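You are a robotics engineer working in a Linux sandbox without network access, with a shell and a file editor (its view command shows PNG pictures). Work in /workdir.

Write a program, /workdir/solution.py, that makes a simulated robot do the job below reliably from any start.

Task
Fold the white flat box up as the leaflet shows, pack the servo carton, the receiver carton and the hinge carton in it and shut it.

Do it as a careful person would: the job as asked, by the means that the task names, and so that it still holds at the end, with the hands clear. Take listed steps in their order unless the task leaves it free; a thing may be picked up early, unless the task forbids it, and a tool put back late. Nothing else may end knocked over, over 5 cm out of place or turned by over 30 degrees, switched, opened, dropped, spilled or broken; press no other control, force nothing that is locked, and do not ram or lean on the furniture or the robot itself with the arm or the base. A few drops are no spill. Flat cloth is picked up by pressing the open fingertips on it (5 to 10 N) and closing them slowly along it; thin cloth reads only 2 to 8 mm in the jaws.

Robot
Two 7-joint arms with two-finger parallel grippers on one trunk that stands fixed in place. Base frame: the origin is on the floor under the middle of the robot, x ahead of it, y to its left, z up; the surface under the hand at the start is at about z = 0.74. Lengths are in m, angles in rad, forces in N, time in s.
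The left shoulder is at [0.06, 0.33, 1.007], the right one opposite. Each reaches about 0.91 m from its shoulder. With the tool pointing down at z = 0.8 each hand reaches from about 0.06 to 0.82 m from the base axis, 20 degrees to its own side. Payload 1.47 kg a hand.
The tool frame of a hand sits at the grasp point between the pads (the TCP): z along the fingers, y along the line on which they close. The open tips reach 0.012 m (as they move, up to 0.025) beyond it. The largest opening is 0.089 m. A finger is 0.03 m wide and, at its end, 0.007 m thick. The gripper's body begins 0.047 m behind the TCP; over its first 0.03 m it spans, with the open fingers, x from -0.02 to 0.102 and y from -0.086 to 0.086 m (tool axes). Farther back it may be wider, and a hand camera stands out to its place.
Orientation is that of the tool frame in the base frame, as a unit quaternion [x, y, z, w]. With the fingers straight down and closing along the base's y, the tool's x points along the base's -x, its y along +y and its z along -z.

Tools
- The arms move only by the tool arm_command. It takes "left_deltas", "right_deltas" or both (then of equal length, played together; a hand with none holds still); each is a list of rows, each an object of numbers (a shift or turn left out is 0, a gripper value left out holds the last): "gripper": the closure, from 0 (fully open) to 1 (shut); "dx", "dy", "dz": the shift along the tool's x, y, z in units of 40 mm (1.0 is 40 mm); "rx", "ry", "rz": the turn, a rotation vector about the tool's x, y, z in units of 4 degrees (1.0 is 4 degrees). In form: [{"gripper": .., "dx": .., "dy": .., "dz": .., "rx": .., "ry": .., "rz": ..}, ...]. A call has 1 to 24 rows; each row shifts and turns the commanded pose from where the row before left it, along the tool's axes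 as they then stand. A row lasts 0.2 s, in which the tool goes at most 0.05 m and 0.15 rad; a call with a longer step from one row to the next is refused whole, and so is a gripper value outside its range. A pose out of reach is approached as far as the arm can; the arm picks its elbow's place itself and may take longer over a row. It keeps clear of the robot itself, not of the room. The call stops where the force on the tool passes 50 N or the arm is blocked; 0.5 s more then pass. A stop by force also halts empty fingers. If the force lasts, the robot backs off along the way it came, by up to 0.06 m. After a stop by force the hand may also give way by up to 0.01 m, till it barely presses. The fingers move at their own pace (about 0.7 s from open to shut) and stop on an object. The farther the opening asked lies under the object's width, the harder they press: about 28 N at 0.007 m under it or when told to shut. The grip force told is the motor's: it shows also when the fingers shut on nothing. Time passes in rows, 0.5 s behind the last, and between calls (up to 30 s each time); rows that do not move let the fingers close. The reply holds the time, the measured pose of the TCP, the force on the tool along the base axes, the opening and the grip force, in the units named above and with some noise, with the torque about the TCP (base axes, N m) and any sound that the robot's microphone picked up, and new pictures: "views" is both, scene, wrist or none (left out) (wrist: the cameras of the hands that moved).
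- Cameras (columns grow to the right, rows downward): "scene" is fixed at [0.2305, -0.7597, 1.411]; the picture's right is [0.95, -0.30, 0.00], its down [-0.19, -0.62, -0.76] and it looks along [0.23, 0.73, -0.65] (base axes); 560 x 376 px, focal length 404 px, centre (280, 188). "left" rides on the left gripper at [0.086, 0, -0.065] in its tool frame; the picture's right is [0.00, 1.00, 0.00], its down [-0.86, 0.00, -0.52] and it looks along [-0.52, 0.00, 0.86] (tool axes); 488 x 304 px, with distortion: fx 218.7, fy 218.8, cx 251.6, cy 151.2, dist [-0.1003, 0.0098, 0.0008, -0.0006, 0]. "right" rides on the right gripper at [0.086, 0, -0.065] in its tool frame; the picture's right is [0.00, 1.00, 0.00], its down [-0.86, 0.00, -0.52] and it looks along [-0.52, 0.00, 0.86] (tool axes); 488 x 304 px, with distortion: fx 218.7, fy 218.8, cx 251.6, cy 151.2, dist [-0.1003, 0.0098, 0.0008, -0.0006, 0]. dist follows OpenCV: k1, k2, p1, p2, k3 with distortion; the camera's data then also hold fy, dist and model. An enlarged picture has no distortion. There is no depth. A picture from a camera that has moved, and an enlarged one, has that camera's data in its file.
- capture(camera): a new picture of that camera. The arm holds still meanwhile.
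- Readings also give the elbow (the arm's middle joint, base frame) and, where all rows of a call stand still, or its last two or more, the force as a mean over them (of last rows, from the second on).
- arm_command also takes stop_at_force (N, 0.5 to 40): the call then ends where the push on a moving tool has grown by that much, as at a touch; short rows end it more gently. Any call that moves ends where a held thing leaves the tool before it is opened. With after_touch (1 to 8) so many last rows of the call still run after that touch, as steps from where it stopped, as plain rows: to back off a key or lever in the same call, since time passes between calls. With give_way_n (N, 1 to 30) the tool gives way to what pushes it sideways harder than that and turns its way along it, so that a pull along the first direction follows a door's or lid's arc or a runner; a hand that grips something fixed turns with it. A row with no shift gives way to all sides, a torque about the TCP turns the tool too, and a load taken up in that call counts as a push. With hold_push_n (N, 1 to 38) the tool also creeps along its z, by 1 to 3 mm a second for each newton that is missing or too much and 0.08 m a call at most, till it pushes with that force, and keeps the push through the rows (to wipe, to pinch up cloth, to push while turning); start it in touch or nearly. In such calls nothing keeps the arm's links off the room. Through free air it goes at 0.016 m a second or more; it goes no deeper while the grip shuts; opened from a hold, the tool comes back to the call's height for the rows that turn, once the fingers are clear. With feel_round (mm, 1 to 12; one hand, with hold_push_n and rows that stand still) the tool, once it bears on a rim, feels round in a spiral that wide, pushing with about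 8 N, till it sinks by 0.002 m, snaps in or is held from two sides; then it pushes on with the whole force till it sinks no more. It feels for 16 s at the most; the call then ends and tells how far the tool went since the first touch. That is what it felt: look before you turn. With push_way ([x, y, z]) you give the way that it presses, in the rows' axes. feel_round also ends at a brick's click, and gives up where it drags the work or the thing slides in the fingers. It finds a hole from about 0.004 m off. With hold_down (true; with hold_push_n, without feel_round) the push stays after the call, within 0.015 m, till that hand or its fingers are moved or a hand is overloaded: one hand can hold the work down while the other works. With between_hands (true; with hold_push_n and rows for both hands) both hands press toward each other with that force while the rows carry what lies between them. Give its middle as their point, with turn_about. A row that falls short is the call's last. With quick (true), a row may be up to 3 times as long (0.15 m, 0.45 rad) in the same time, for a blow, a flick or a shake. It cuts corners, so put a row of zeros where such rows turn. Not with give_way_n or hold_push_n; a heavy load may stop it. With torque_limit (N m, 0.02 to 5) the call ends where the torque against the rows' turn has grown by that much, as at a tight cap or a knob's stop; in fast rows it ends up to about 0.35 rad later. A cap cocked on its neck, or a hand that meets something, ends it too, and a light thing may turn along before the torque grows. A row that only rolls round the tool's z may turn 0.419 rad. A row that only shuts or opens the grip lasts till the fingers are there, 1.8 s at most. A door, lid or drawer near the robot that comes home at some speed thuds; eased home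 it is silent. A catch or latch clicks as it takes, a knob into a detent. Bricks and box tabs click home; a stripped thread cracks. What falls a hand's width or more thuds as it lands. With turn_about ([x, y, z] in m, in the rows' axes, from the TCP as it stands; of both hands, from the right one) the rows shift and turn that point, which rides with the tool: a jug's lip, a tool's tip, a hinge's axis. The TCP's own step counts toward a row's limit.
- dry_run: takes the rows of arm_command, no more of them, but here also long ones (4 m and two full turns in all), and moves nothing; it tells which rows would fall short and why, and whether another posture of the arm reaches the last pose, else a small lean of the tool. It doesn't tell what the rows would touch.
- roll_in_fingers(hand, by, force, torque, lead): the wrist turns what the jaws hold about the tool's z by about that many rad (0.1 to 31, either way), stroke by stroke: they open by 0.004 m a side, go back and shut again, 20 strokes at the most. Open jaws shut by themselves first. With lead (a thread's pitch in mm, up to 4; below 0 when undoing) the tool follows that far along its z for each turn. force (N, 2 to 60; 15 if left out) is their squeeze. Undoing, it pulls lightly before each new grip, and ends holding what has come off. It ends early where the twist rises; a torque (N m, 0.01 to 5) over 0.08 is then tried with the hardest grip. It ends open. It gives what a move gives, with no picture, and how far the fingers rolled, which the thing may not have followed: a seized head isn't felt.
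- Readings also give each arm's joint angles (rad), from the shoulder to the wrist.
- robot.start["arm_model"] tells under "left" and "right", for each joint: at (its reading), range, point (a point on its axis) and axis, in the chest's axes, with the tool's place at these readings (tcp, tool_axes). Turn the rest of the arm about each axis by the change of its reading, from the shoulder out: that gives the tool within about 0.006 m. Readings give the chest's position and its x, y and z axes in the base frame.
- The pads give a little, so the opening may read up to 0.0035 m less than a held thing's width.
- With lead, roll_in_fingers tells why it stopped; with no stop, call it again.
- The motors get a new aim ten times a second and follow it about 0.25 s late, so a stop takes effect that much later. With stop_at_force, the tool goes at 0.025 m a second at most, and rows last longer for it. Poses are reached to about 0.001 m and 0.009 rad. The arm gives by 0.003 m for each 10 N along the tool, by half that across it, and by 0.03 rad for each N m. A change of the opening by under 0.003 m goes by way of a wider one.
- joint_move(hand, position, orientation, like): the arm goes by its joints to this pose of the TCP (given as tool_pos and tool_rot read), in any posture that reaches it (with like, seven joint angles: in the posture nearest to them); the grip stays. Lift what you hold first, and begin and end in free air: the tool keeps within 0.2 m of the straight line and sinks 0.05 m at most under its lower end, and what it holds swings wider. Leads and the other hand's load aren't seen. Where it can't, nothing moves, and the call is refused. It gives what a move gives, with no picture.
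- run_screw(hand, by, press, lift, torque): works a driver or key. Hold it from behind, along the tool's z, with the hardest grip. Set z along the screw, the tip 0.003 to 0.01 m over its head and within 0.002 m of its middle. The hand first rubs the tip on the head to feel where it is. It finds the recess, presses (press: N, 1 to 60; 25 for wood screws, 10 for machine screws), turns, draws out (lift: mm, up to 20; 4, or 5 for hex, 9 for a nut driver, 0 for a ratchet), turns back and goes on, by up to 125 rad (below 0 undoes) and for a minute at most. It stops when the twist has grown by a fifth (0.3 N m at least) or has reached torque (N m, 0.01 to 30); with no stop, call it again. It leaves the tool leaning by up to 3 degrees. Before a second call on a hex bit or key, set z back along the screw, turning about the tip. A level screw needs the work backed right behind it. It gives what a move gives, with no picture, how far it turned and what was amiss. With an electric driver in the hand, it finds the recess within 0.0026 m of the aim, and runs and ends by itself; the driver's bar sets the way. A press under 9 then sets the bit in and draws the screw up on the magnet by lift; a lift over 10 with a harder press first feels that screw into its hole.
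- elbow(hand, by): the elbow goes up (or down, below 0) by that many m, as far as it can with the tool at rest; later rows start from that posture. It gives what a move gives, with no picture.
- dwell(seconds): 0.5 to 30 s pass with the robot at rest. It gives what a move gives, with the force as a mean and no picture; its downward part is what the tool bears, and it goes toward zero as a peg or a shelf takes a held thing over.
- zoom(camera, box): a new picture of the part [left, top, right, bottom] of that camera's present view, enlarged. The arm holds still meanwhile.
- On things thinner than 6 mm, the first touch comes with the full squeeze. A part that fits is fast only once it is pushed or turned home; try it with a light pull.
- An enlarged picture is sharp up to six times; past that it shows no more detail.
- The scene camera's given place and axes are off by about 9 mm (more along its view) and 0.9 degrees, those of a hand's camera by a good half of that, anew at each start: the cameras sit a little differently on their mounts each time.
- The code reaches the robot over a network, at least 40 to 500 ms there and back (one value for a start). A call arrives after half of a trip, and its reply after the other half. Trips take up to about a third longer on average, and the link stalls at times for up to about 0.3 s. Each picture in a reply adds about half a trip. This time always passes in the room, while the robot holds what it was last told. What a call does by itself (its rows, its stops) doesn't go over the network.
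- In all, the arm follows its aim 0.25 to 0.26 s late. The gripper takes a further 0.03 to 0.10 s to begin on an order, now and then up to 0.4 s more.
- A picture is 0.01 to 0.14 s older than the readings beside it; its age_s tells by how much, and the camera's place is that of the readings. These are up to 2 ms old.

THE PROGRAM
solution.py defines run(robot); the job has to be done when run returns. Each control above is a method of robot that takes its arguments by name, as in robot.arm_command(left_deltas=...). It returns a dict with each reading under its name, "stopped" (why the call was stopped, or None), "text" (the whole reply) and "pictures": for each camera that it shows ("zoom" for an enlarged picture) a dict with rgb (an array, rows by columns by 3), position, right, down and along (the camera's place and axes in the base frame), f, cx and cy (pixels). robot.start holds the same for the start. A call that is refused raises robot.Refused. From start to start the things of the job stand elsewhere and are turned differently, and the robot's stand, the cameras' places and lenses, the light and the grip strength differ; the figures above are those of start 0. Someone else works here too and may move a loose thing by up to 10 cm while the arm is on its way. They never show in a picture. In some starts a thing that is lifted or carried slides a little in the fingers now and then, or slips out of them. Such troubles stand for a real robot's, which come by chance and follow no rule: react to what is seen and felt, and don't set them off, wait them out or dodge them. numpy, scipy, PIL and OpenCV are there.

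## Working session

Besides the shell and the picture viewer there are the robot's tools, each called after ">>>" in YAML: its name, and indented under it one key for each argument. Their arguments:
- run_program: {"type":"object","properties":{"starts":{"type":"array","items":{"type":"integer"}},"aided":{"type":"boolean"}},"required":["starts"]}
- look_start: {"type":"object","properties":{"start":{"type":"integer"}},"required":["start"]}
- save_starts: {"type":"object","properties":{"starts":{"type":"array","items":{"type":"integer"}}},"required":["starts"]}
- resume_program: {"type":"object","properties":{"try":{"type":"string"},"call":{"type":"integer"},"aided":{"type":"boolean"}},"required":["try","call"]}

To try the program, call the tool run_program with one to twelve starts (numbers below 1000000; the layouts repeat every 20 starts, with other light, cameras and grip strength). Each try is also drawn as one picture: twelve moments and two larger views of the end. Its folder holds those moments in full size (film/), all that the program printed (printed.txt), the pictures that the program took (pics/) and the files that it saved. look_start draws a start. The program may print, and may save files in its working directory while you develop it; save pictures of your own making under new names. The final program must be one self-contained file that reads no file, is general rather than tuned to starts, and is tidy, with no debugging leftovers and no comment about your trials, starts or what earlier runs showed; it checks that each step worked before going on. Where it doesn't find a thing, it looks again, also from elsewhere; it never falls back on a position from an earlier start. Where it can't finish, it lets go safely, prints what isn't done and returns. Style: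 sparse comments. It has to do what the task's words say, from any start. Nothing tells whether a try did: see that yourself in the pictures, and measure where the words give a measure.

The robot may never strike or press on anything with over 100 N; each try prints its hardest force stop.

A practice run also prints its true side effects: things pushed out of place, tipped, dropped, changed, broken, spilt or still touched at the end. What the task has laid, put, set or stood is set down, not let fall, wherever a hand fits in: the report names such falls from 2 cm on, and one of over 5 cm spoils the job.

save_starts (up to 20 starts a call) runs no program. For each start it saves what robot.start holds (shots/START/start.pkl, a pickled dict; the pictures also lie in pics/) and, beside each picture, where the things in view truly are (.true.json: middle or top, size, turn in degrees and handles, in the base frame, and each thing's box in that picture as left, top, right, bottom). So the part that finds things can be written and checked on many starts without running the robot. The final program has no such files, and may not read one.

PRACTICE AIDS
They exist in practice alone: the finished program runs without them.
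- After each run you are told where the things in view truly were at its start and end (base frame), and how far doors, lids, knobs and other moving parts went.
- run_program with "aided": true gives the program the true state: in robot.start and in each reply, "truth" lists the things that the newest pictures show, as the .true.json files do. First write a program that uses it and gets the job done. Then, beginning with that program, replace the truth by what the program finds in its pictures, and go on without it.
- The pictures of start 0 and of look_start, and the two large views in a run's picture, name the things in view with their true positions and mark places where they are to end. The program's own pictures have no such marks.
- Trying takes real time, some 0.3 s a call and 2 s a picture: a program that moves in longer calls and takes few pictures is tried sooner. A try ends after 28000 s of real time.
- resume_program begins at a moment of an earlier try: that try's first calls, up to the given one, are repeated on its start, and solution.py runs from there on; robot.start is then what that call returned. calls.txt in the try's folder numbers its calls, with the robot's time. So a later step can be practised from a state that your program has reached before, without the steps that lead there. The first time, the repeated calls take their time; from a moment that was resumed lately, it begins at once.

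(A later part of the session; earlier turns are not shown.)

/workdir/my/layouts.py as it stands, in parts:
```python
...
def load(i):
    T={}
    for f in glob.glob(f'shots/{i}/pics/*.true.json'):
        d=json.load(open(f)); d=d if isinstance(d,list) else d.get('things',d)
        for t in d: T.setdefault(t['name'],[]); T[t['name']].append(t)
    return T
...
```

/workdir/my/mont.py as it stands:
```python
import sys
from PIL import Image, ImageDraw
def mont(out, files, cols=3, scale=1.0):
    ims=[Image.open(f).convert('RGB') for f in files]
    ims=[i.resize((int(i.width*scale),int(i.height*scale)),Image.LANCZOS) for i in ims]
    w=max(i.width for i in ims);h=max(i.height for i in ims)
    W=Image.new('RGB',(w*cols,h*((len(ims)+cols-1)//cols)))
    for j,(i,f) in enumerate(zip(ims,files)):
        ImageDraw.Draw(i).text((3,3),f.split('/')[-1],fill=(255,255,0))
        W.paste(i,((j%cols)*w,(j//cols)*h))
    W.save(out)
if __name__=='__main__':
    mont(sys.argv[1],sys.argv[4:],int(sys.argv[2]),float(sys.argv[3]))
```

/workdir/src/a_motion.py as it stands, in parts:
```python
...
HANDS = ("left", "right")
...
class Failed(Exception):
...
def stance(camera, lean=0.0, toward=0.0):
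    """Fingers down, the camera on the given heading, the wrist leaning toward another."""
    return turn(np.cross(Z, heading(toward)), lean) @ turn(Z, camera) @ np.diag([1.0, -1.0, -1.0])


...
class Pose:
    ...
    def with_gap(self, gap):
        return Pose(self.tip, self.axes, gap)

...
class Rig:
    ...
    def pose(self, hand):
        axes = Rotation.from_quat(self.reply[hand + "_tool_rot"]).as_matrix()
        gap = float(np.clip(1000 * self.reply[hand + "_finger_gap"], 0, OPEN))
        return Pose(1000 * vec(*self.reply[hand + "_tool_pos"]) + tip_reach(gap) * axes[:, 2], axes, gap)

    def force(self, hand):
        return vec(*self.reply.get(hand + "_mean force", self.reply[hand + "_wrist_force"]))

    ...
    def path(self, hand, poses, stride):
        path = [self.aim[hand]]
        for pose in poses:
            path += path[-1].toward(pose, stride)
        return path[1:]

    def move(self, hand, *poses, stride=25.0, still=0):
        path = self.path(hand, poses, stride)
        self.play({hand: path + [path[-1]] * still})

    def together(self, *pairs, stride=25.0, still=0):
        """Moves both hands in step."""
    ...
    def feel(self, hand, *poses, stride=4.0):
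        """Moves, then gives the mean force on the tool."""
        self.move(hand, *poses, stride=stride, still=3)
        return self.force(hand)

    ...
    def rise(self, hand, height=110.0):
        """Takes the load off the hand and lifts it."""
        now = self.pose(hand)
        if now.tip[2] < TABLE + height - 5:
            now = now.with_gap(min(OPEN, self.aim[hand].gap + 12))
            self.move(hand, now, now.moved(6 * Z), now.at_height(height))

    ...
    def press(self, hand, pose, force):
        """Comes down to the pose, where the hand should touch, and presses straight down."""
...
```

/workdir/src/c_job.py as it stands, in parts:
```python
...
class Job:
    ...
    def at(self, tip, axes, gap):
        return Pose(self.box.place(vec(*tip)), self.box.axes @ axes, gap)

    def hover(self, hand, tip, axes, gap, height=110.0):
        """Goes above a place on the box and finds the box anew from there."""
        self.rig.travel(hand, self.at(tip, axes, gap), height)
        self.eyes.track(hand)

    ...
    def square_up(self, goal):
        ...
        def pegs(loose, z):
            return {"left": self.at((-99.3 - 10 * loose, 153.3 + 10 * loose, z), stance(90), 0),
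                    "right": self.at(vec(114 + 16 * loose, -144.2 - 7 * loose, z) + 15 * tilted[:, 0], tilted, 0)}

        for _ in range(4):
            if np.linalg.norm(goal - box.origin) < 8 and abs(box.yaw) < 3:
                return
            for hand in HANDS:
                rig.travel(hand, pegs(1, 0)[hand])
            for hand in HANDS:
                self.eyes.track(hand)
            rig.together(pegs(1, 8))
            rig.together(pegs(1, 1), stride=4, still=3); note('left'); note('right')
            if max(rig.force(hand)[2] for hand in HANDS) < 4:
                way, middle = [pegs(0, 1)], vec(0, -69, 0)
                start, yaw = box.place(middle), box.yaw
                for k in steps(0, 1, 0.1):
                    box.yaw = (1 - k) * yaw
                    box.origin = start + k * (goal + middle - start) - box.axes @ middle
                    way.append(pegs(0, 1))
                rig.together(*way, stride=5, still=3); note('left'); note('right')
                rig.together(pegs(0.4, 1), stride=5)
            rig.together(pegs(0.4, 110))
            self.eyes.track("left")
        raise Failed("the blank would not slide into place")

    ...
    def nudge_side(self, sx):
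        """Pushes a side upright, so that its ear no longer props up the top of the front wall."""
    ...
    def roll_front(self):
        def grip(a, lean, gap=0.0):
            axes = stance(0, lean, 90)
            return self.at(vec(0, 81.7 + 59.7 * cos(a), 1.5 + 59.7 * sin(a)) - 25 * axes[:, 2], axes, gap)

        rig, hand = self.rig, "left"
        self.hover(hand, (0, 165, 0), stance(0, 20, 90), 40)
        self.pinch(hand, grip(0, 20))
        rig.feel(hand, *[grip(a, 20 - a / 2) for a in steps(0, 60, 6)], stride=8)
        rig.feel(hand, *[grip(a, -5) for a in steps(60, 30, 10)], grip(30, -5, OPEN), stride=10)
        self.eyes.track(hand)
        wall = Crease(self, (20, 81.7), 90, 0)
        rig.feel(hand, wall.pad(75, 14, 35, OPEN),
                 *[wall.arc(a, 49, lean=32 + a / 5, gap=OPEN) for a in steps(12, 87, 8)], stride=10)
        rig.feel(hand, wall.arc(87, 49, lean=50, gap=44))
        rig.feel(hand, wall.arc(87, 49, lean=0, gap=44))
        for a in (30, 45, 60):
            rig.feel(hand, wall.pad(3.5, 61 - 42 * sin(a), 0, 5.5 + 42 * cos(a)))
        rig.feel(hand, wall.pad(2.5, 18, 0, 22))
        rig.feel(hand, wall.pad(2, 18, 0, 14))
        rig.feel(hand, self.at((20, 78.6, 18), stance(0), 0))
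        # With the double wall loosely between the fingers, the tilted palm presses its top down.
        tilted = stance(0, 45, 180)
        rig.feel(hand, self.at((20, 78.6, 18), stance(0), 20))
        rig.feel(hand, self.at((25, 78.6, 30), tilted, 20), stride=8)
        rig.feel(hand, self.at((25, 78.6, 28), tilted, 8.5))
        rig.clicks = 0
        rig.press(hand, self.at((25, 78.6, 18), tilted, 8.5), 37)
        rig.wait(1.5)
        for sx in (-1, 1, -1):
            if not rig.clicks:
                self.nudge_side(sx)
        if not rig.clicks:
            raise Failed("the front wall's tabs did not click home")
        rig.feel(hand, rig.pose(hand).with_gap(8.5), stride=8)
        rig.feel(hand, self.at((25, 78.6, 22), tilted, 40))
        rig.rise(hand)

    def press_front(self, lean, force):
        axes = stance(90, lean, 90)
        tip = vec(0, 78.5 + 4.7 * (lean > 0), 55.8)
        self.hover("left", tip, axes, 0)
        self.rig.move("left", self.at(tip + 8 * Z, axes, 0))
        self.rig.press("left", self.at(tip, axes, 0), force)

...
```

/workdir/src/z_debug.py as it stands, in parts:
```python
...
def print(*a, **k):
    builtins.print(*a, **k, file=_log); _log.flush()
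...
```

>>> resume_program:
  try: "037_start4"
  call: 163
  aided: true

```text
start 4: the program ran to its end; ended at 349 s after 25 calls; force stops 0; side effects: none; picture: runs/042_start4/film.png
truly, at the start (base frame, m): white flat box middle [0.414, -0.258, 0.741], turned -174.0 degrees; servo carton middle [0.335, 0.062, 0.75], turned 119.0 degrees; white flat box inside top [0.414, -0.26, 0.743], turned -174.0 degrees; receiver carton middle [0.434, 0.014, 0.749], turned 90.0 degrees; hinge carton middle [0.27, -0.056, 0.749], turned 179.0 degrees; white flat box back wall middle [0.426, -0.366, 0.741], turned to -0.0 degrees (shut 90.0, open 0.0); white flat box left back ear middle [0.548, -0.352, 0.741], turned to 0.0 degrees (shut 90.0, open 0.0); white flat box left side middle [0.536, -0.245, 0.741], turned to 0.0 degrees (shut 90.0, open 0.0); white flat box lid middle [0.437, -0.468, 0.741], turned to 0.0 degrees (shut 90.0, open 0.0); white flat box right back ear middle [0.303, -0.378, 0.741], turned to 0.0 degrees (shut 90.0, open 0.0); white flat box right side middle [0.291, -0.271, 0.741], turned to 0.0 degrees (shut 90.0, open 0.0); wing rib middle [0.488, 0.104, 0.761], turned -90.0 degrees; wing rib middle [0.483, 0.132, 0.761], turned -90.0 degrees; aileron servo middle [0.327, 0.155, 0.756], turned -82.0 degrees; white flat box left lid wing middle [0.549, -0.459, 0.741], turned to 0.0 degrees (shut 90.0, open 0.0); white flat box front wall middle [0.402, -0.15, 0.741], turned to -0.0 degrees (shut 90.0, open 0.0)
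truly, at the end (base frame, m): white flat box middle [0.405, -0.298, 0.742], turned -176.0 degrees; white flat box inside top [0.405, -0.299, 0.743], turned -176.0 degrees; receiver carton middle [0.434, 0.014, 0.749], turned 90.0 degrees; hinge carton middle [0.27, -0.056, 0.749], turned 179.0 degrees; white flat box wall top middle [0.4, -0.219, 0.795], turned to 89.6 degrees (shut 90.0, open 0.0); white flat box inner wall middle [0.401, -0.223, 0.768], turned to 89.6 degrees (shut 90.0, open 0.0); white flat box front wall middle [0.4, -0.216, 0.768], turned to 89.5 degrees (shut 90.0, open 0.0); white flat box left side middle [0.502, -0.292, 0.768], turned to 89.3 degrees (shut 90.0, open 0.0); white flat box left back ear middle [0.477, -0.372, 0.768], turned to 88.1 degrees (shut 90.0, open 0.0); white flat box right side middle [0.308, -0.304, 0.768], turned to 89.3 degrees (shut 90.0, open 0.0); white flat box back wall middle [0.412, -0.406, 0.742], turned to -0.1 degrees (shut 90.0, open 0.0); white flat box right back ear middle [0.343, -0.381, 0.768], turned to 86.8 degrees (shut 90.0, open 0.0); leaflet middle [0.695, -0.225, 0.873], turned -89.0 degrees; white flat box left lid wing middle [0.531, -0.505, 0.742], turned to 0.0 degrees (shut 90.0, open 0.0); white flat box lid middle [0.418, -0.508, 0.741], turned to 0.1 degrees (shut 90.0, open 0.0); white flat box right lid wing middle [0.306, -0.519, 0.742], turned to 0.0 degrees (shut 90.0, open 0.0)
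truly, parts that move: white flat box back wall turns from 90 (shut) to 0 (open) degrees: -0 at the start, -0.9 to 0.2 on the way, -0.1 at the end; white flat box left back ear turns from 90 (shut) to 0 (open) degrees: 0 at the start, 0 to 88.2 on the way, 88.1 at the end; white flat box left side turns from 90 (shut) to 0 (open) degrees: 0 at the start, 0 to 89.3 on the way, 89.3 at the end; white flat box lid turns from 90 (shut) to 0 (open) degrees: 0 at the start, -0.5 to 0.1 on the way, 0.1 at the end; white flat box right back ear turns from 90 (shut) to 0 (open) degrees: 0 at the start, 0 to 86.9 on the way, 86.8 at the end; white flat box right side turns from 90 (shut) to 0 (open) degrees: 0 at the start, 0 to 89.3 on the way, 89.3 at the end; white flat box left lid wing turns from 90 (shut) to 0 (open) degrees: 0 at the start, 0 to 0 on the way, 0 at the end; white flat box front wall turns from 90 (shut) to 0 (open) degrees: -0 at the start, -0 to 90.5 on the way, 89.5 at the end
```

```bash
cd /workdir && d=$(ls -d runs/* | tail -1); cat $d/log.txt | cut -c1-170; python3 my/mont.py my/m.png 2 1 $(ls $d/pics/*zoom.png $d/pics/*right.png| tail -2)
```

```text
[2] run:3  l (24.8,77.6,29.2) g20 F(-2.2,-2.8,0.3) fw=90 iw=121 lbe=88 ls=88 rbe=87 rs=88 wt=47 box=407,-298,4
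[3] run:4  l (-6.3,79.1,29.6) g20 F(2.7,-3.5,1.1) iw=123 wt=45 box=406,-298,4
[4] run:5  l (-6.4,79.3,28.1) g11 F(2.0,-2.6,2.0) iw=122 wt=55 box=406,-297,4
[5] run:6  l (-6.7,79.4,20.5) g11 F(-0.7,1.6,15.3) iw=120 wt=58
[6] run:6  l (-6.9,79.6,19.9) g10 F(2.3,-3.3,18.1) iw=119 wt=59
[7] run:6  l (-7.1,79.5,18.5) g10 F(-0.3,1.7,25.4) iw=111 wt=67
       {'front wall': 90.0, 'wall top': 67.2, 'inner wall': 111.4, 'left side': 88.3, 'right side': 88.2} [-0.4  1.7 25.4]
   NOTE 12 ['heard: click, click', 'stopped in row 4 (left hand): the held thing left the tool; the commanded pose is now the measured one']
   NOTE 14 ['stopped in row 3 (left hand): the held thing left the tool; the commanded pose is now the measured one']
[16] run:12  r (64.8,77.8,56.3) g0 F(-7.2,2.4,13.3) iw=92 ls=89 rs=89 wt=88
[17] run:12  r (64.9,77.9,56.1) g0 F(-3.7,1.2,17.3) bw=-1 wt=89
[18] run:12  r (64.8,77.9,55.7) g0 F(-2.3,0.4,23.2) iw=90 wt=90
[19] run:12  r (64.8,77.9,55.7) g0 F(0.2,-0.6,25.8) wt=91 tilt=1
       {'front wall': 89.6, 'wall top': 90.6, 'inner wall': 89.9, 'left side': 89.2, 'right side': 89.2} [ 4.6  1.2 20.5]
       {'front wall': 89.5, 'wall top': 91.0, 'inner wall': 89.5, 'left side': 89.3, 'right side': 89.3} [ 4.2  1.3 20.6]
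       {'front wall': 89.5, 'wall top': 91.0, 'inner wall': 89.5, 'left side': 89.3, 'right side': 89.3} [ 3.2  0.9 20.4]
[23] run:16  l (-6.4,79.3,17.5) g10 F(-0.7,0.6,3.1) lfe=90 box=406,-298,3 tilt=0
[24] run:17  l (-9.7,78.6,21.9) g40 F(0.1,-0.4,-0.0) bw=0 wt=90 box=405,-298,4
       {'front wall': 89.5, 'wall top': 89.6, 'inner wall': 89.6, 'left side': 89.3, 'right side': 89.3} [0.6 0.2 0.4]
```

View /workdir/my/m.png

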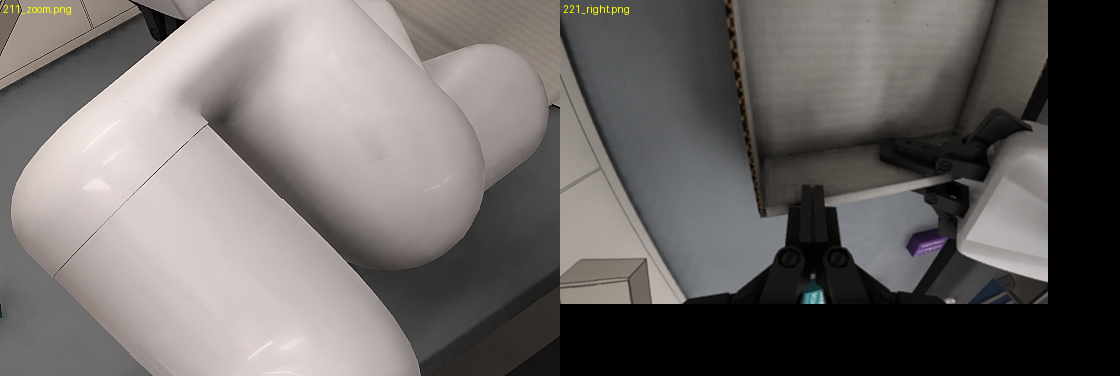

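```bash
cd /workdir
python3 - <<'E'
s=open('/workdir/src/c_job.py').read()
a=s.index('        rig.feel(hand, self.at((25, 78.6, 30), tilted, 20), stride=8)'); b=s.index('    def press_front')
s=s[:a]+'''        rig.feel(hand, self.at((-10, 78.6, 30), tilted, 20), stride=8)
        rig.feel(hand, self.at((-10, 78.6, 28), tilted, 8.5))
        rig.press(hand, self.at((-10, 78.6, 18), tilted, 8.5), 25)
        self.press_top()
        if not rig.clicks:
            for sx in (-1, 1):
                self.nudge_side(sx)
            self.press_top()
        rig.feel(hand, rig.pose(hand).with_gap(8.5), stride=8)
        rig.feel(hand, self.at((-10, 78.6, 22), tilted, 40))
        rig.rise(hand)
        if not rig.clicks:
            raise Failed("the front wall's tabs did not click home")

    def press_top(self):
        rig, axes = self.rig, stance(-90, 15, 0)
        way = [self.at(tip, axes, 0) for tip in ((90, -24, 110), (78, 76, 88), (68, 76, 68))]
        rig.rise("right")
        rig.move("right", *way)
        rig.press("right", self.at((68, 76, 58), axes, 0), 27)
        rig.move("right", rig.pose("right").with_gap(0), *way[::-1])

'''+s[b:]
s=s.replace('''        self.hover(hand, (0, 165, 0), stance(0, 20, 90), 40)
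''','''        rig.clicks = 0
        self.hover(hand, (0, 165, 0), stance(0, 20, 90), 40)
''')
s=s.replace('pegs(1, 1), stride=4','pegs(1, 0), stride=4').replace('pegs(0, 1)','pegs(0, 0)').replace('pegs(0.4, 1), stride=5','pegs(0.4, 0), stride=5').replace('rig.together(*way, stride=5','rig.together(*way, stride=4')
s=s.replace("if max(rig.force(hand)[2] for hand in HANDS) < 4:","if all(rig.pose(hand).tip[2] < rig.aim[hand].tip[2] + 2 for hand in HANDS):")
open('/workdir/src/c_job.py','w').write(s)
E
cat > my/data.py <<'E'
import pickle,glob,numpy as np,cv2
def looks(run):
    out=[]
    with open(glob.glob(f'/workdir/runs/{run}/looks.pkl')[0],'rb') as f:
        while True:
            try: out.append(pickle.load(f))
            except EOFError: return out
def sheet(ims,cols,name='my/m.png',scale=1):
    ims=[cv2.resize(i,None,fx=scale,fy=scale,interpolation=cv2.INTER_AREA) for i in ims]
    h,w=max(i.shape[0] for i in ims),max(i.shape[1] for i in ims)
    S=np.zeros((-(-len(ims)//cols)*h,cols*w,3),np.uint8)
    for k,i in enumerate(ims): S[k//cols*h:k//cols*h+i.shape[0],k%cols*w:k%cols*w+i.shape[1]]=i if i.ndim==3 else i[...,None]
    cv2.imwrite('/workdir/'+name,S[...,::-1])
def label(im,t):
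    im=np.ascontiguousarray(im).copy(); cv2.putText(im,t,(3,16),0,.55,(255,255,0),1,cv2.LINE_AA); return im
E
python3 - <<'E'
import sys; sys.path.insert(0,'my')
from data import *
L=looks('041_start12'); print(len(L))
sheet([label(l['reply']['pictures'][l['hand']]['rgb'],f"{k} {l['hand'][0]} {l['tag'][-34:]}") for k,l in enumerate(L[:35])],5,scale=.8)
sheet([label(l['reply']['pictures'][l['hand']]['rgb'],f"{k} {l['hand'][0]} {l['tag'][-34:]}") for k,l in list(enumerate(L))[35:]],5,'my/m2.png',scale=.8)
E
```

```text
63
```

View /workdir/my/m.png

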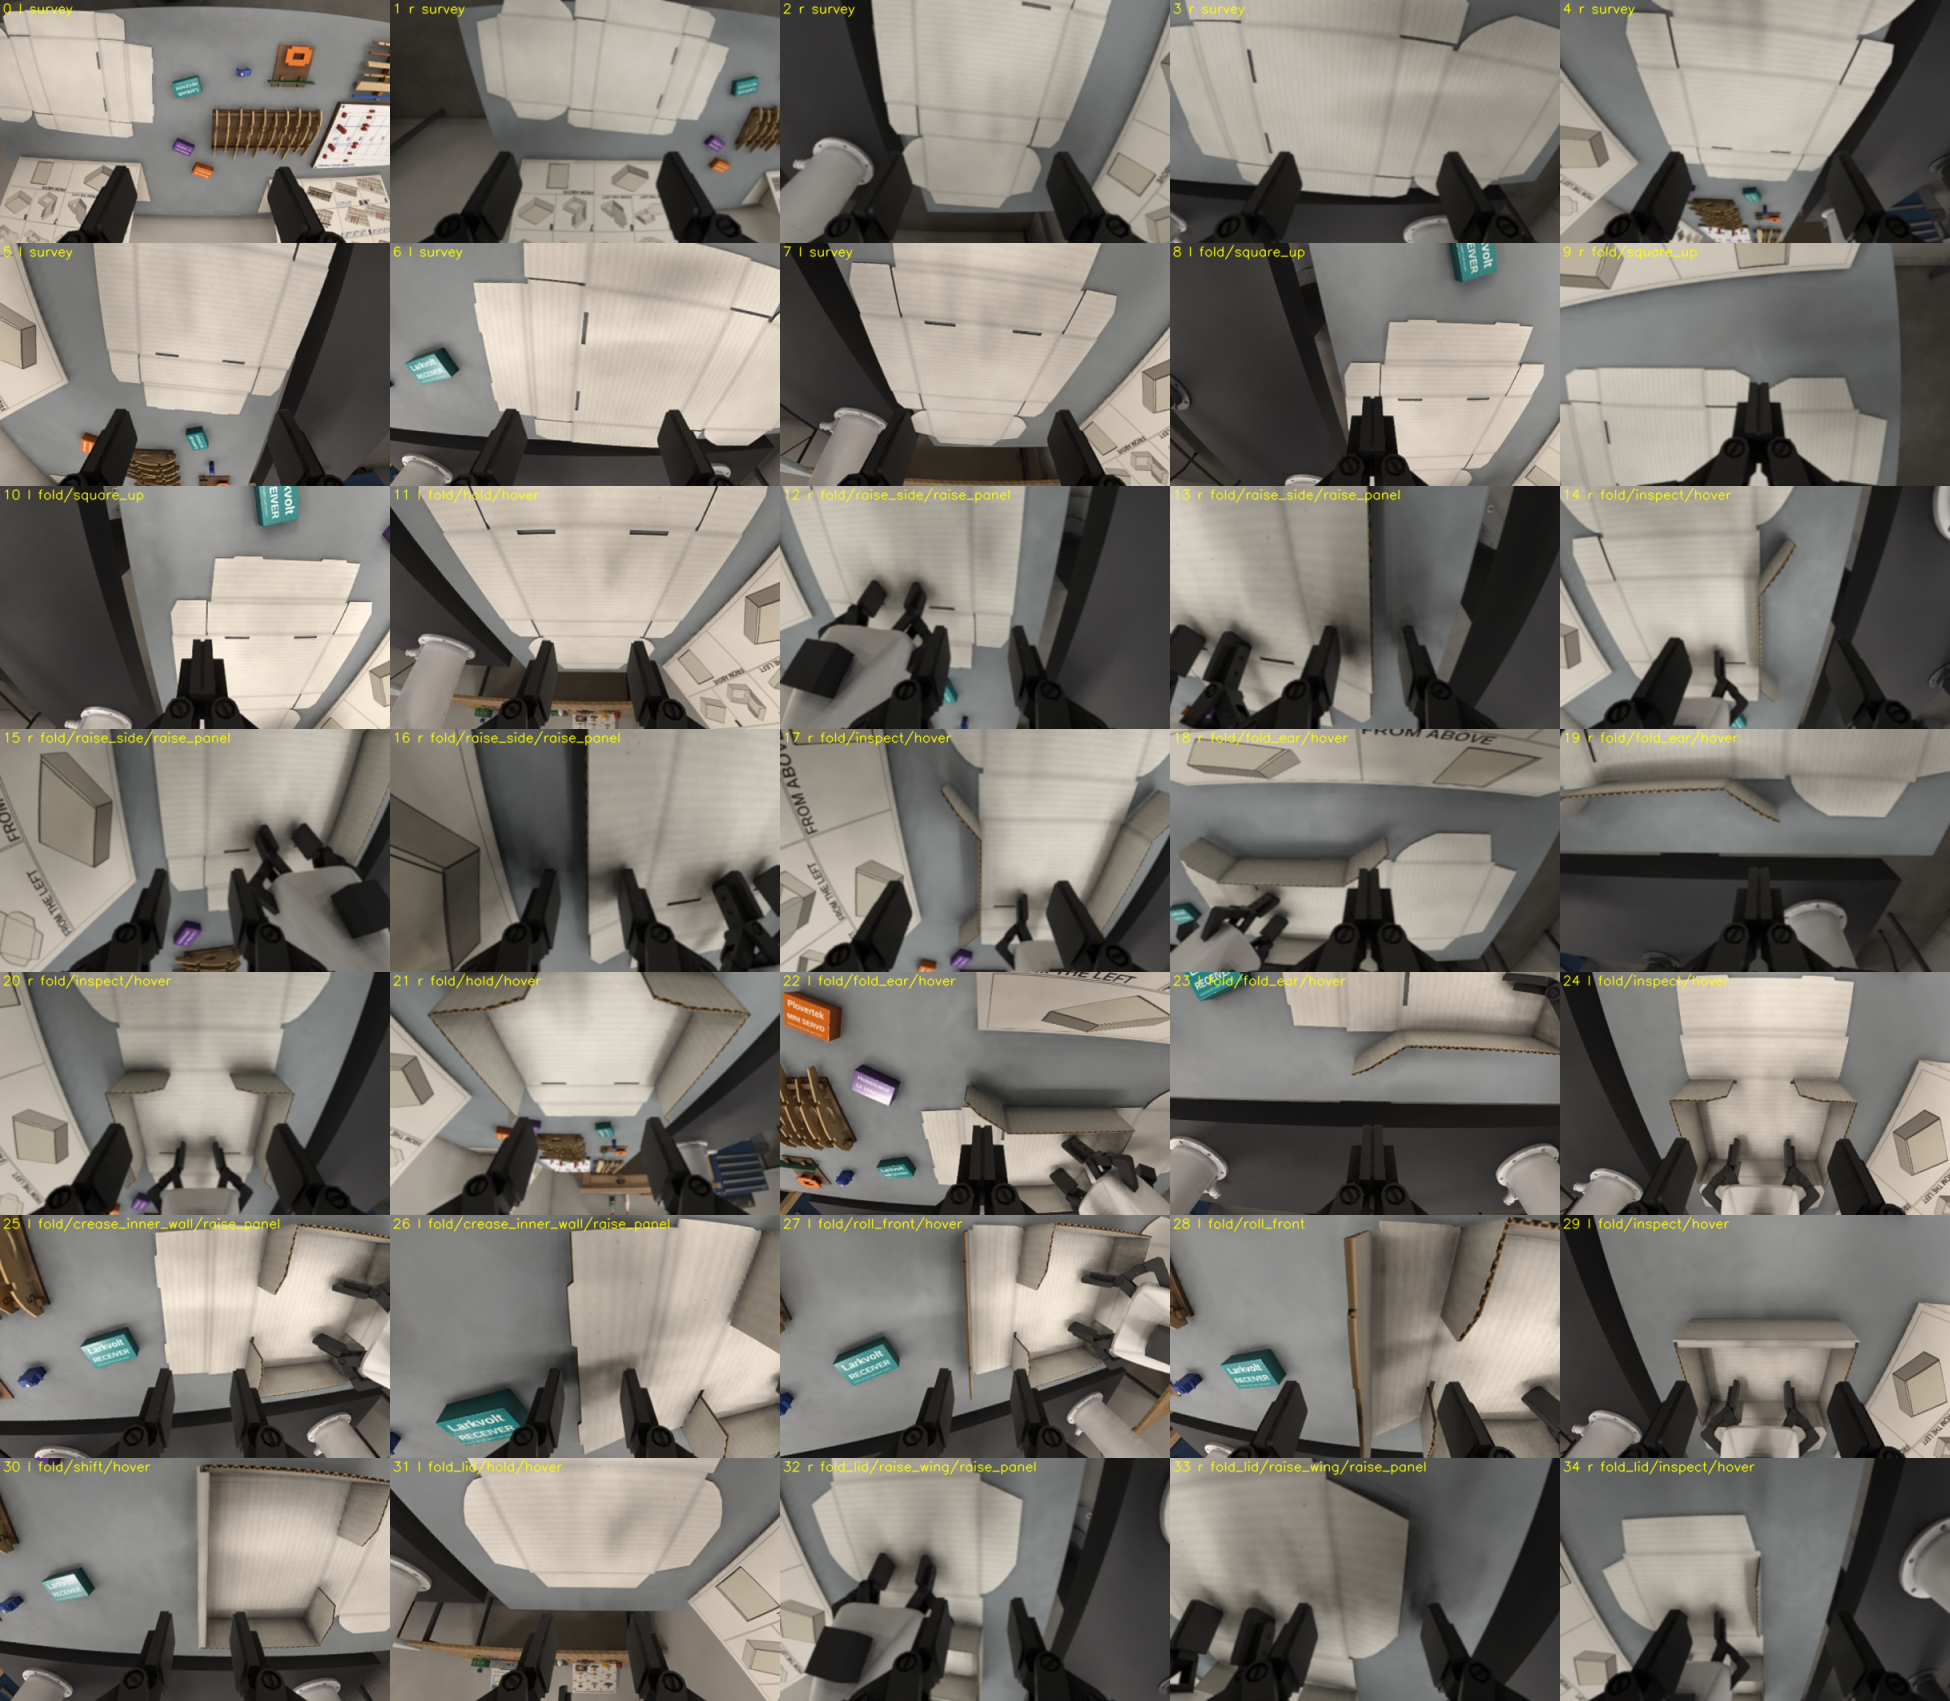

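View /workdir/my/m2.png

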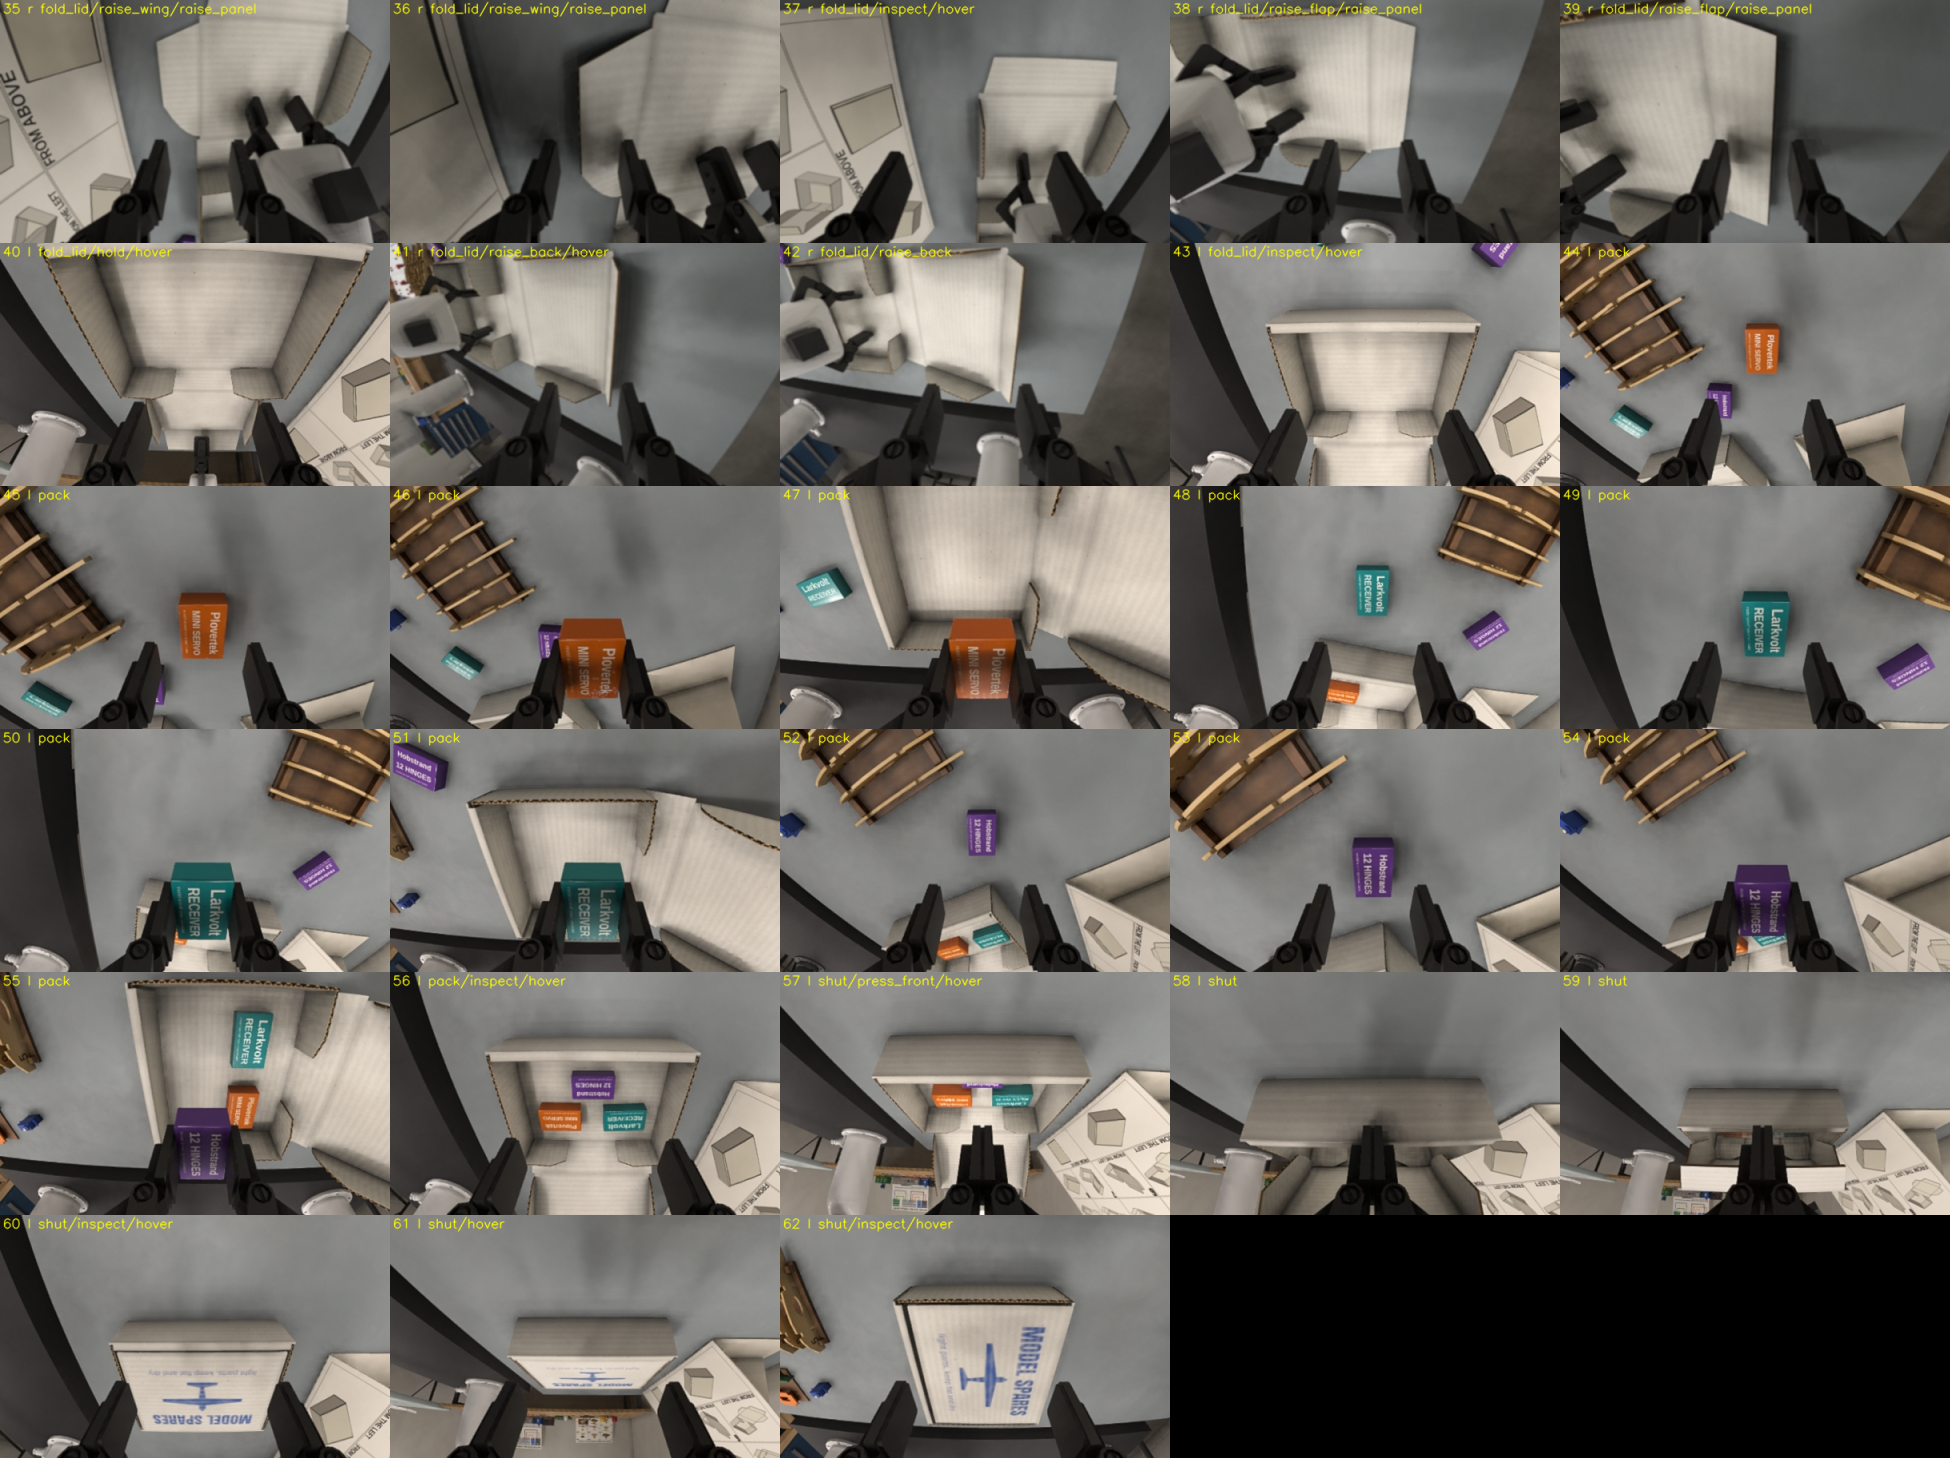

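```bash
cd /workdir && python3 - <<'E'
import sys; sys.path.insert(0,'my')
from data import *
ims=[]
for run,ks in (('041_start12',(17,22,36,43)),('041_start9',(23,28,42,49)),('041_start6',(23,28,42,49)),('037_start4',(16,21,39,46))):
    L=looks(run)
    for k in ks:
        l=L[k]; im=l['reply']['pictures'][l['hand']]['rgb'].astype(np.float32)
        im=cv2.GaussianBlur(im,(0,0),.8)+2
        w=np.log(im[...,0]/im[...,2])
        ims.append(label(cv2.applyColorMap(np.clip((w+.25)*255/.7,0,255).astype(np.uint8),cv2.COLORMAP_TURBO)[...,::-1],f'{run} {k}'))
sheet(ims,4,scale=.9)
E
```

```text
(no output)
```

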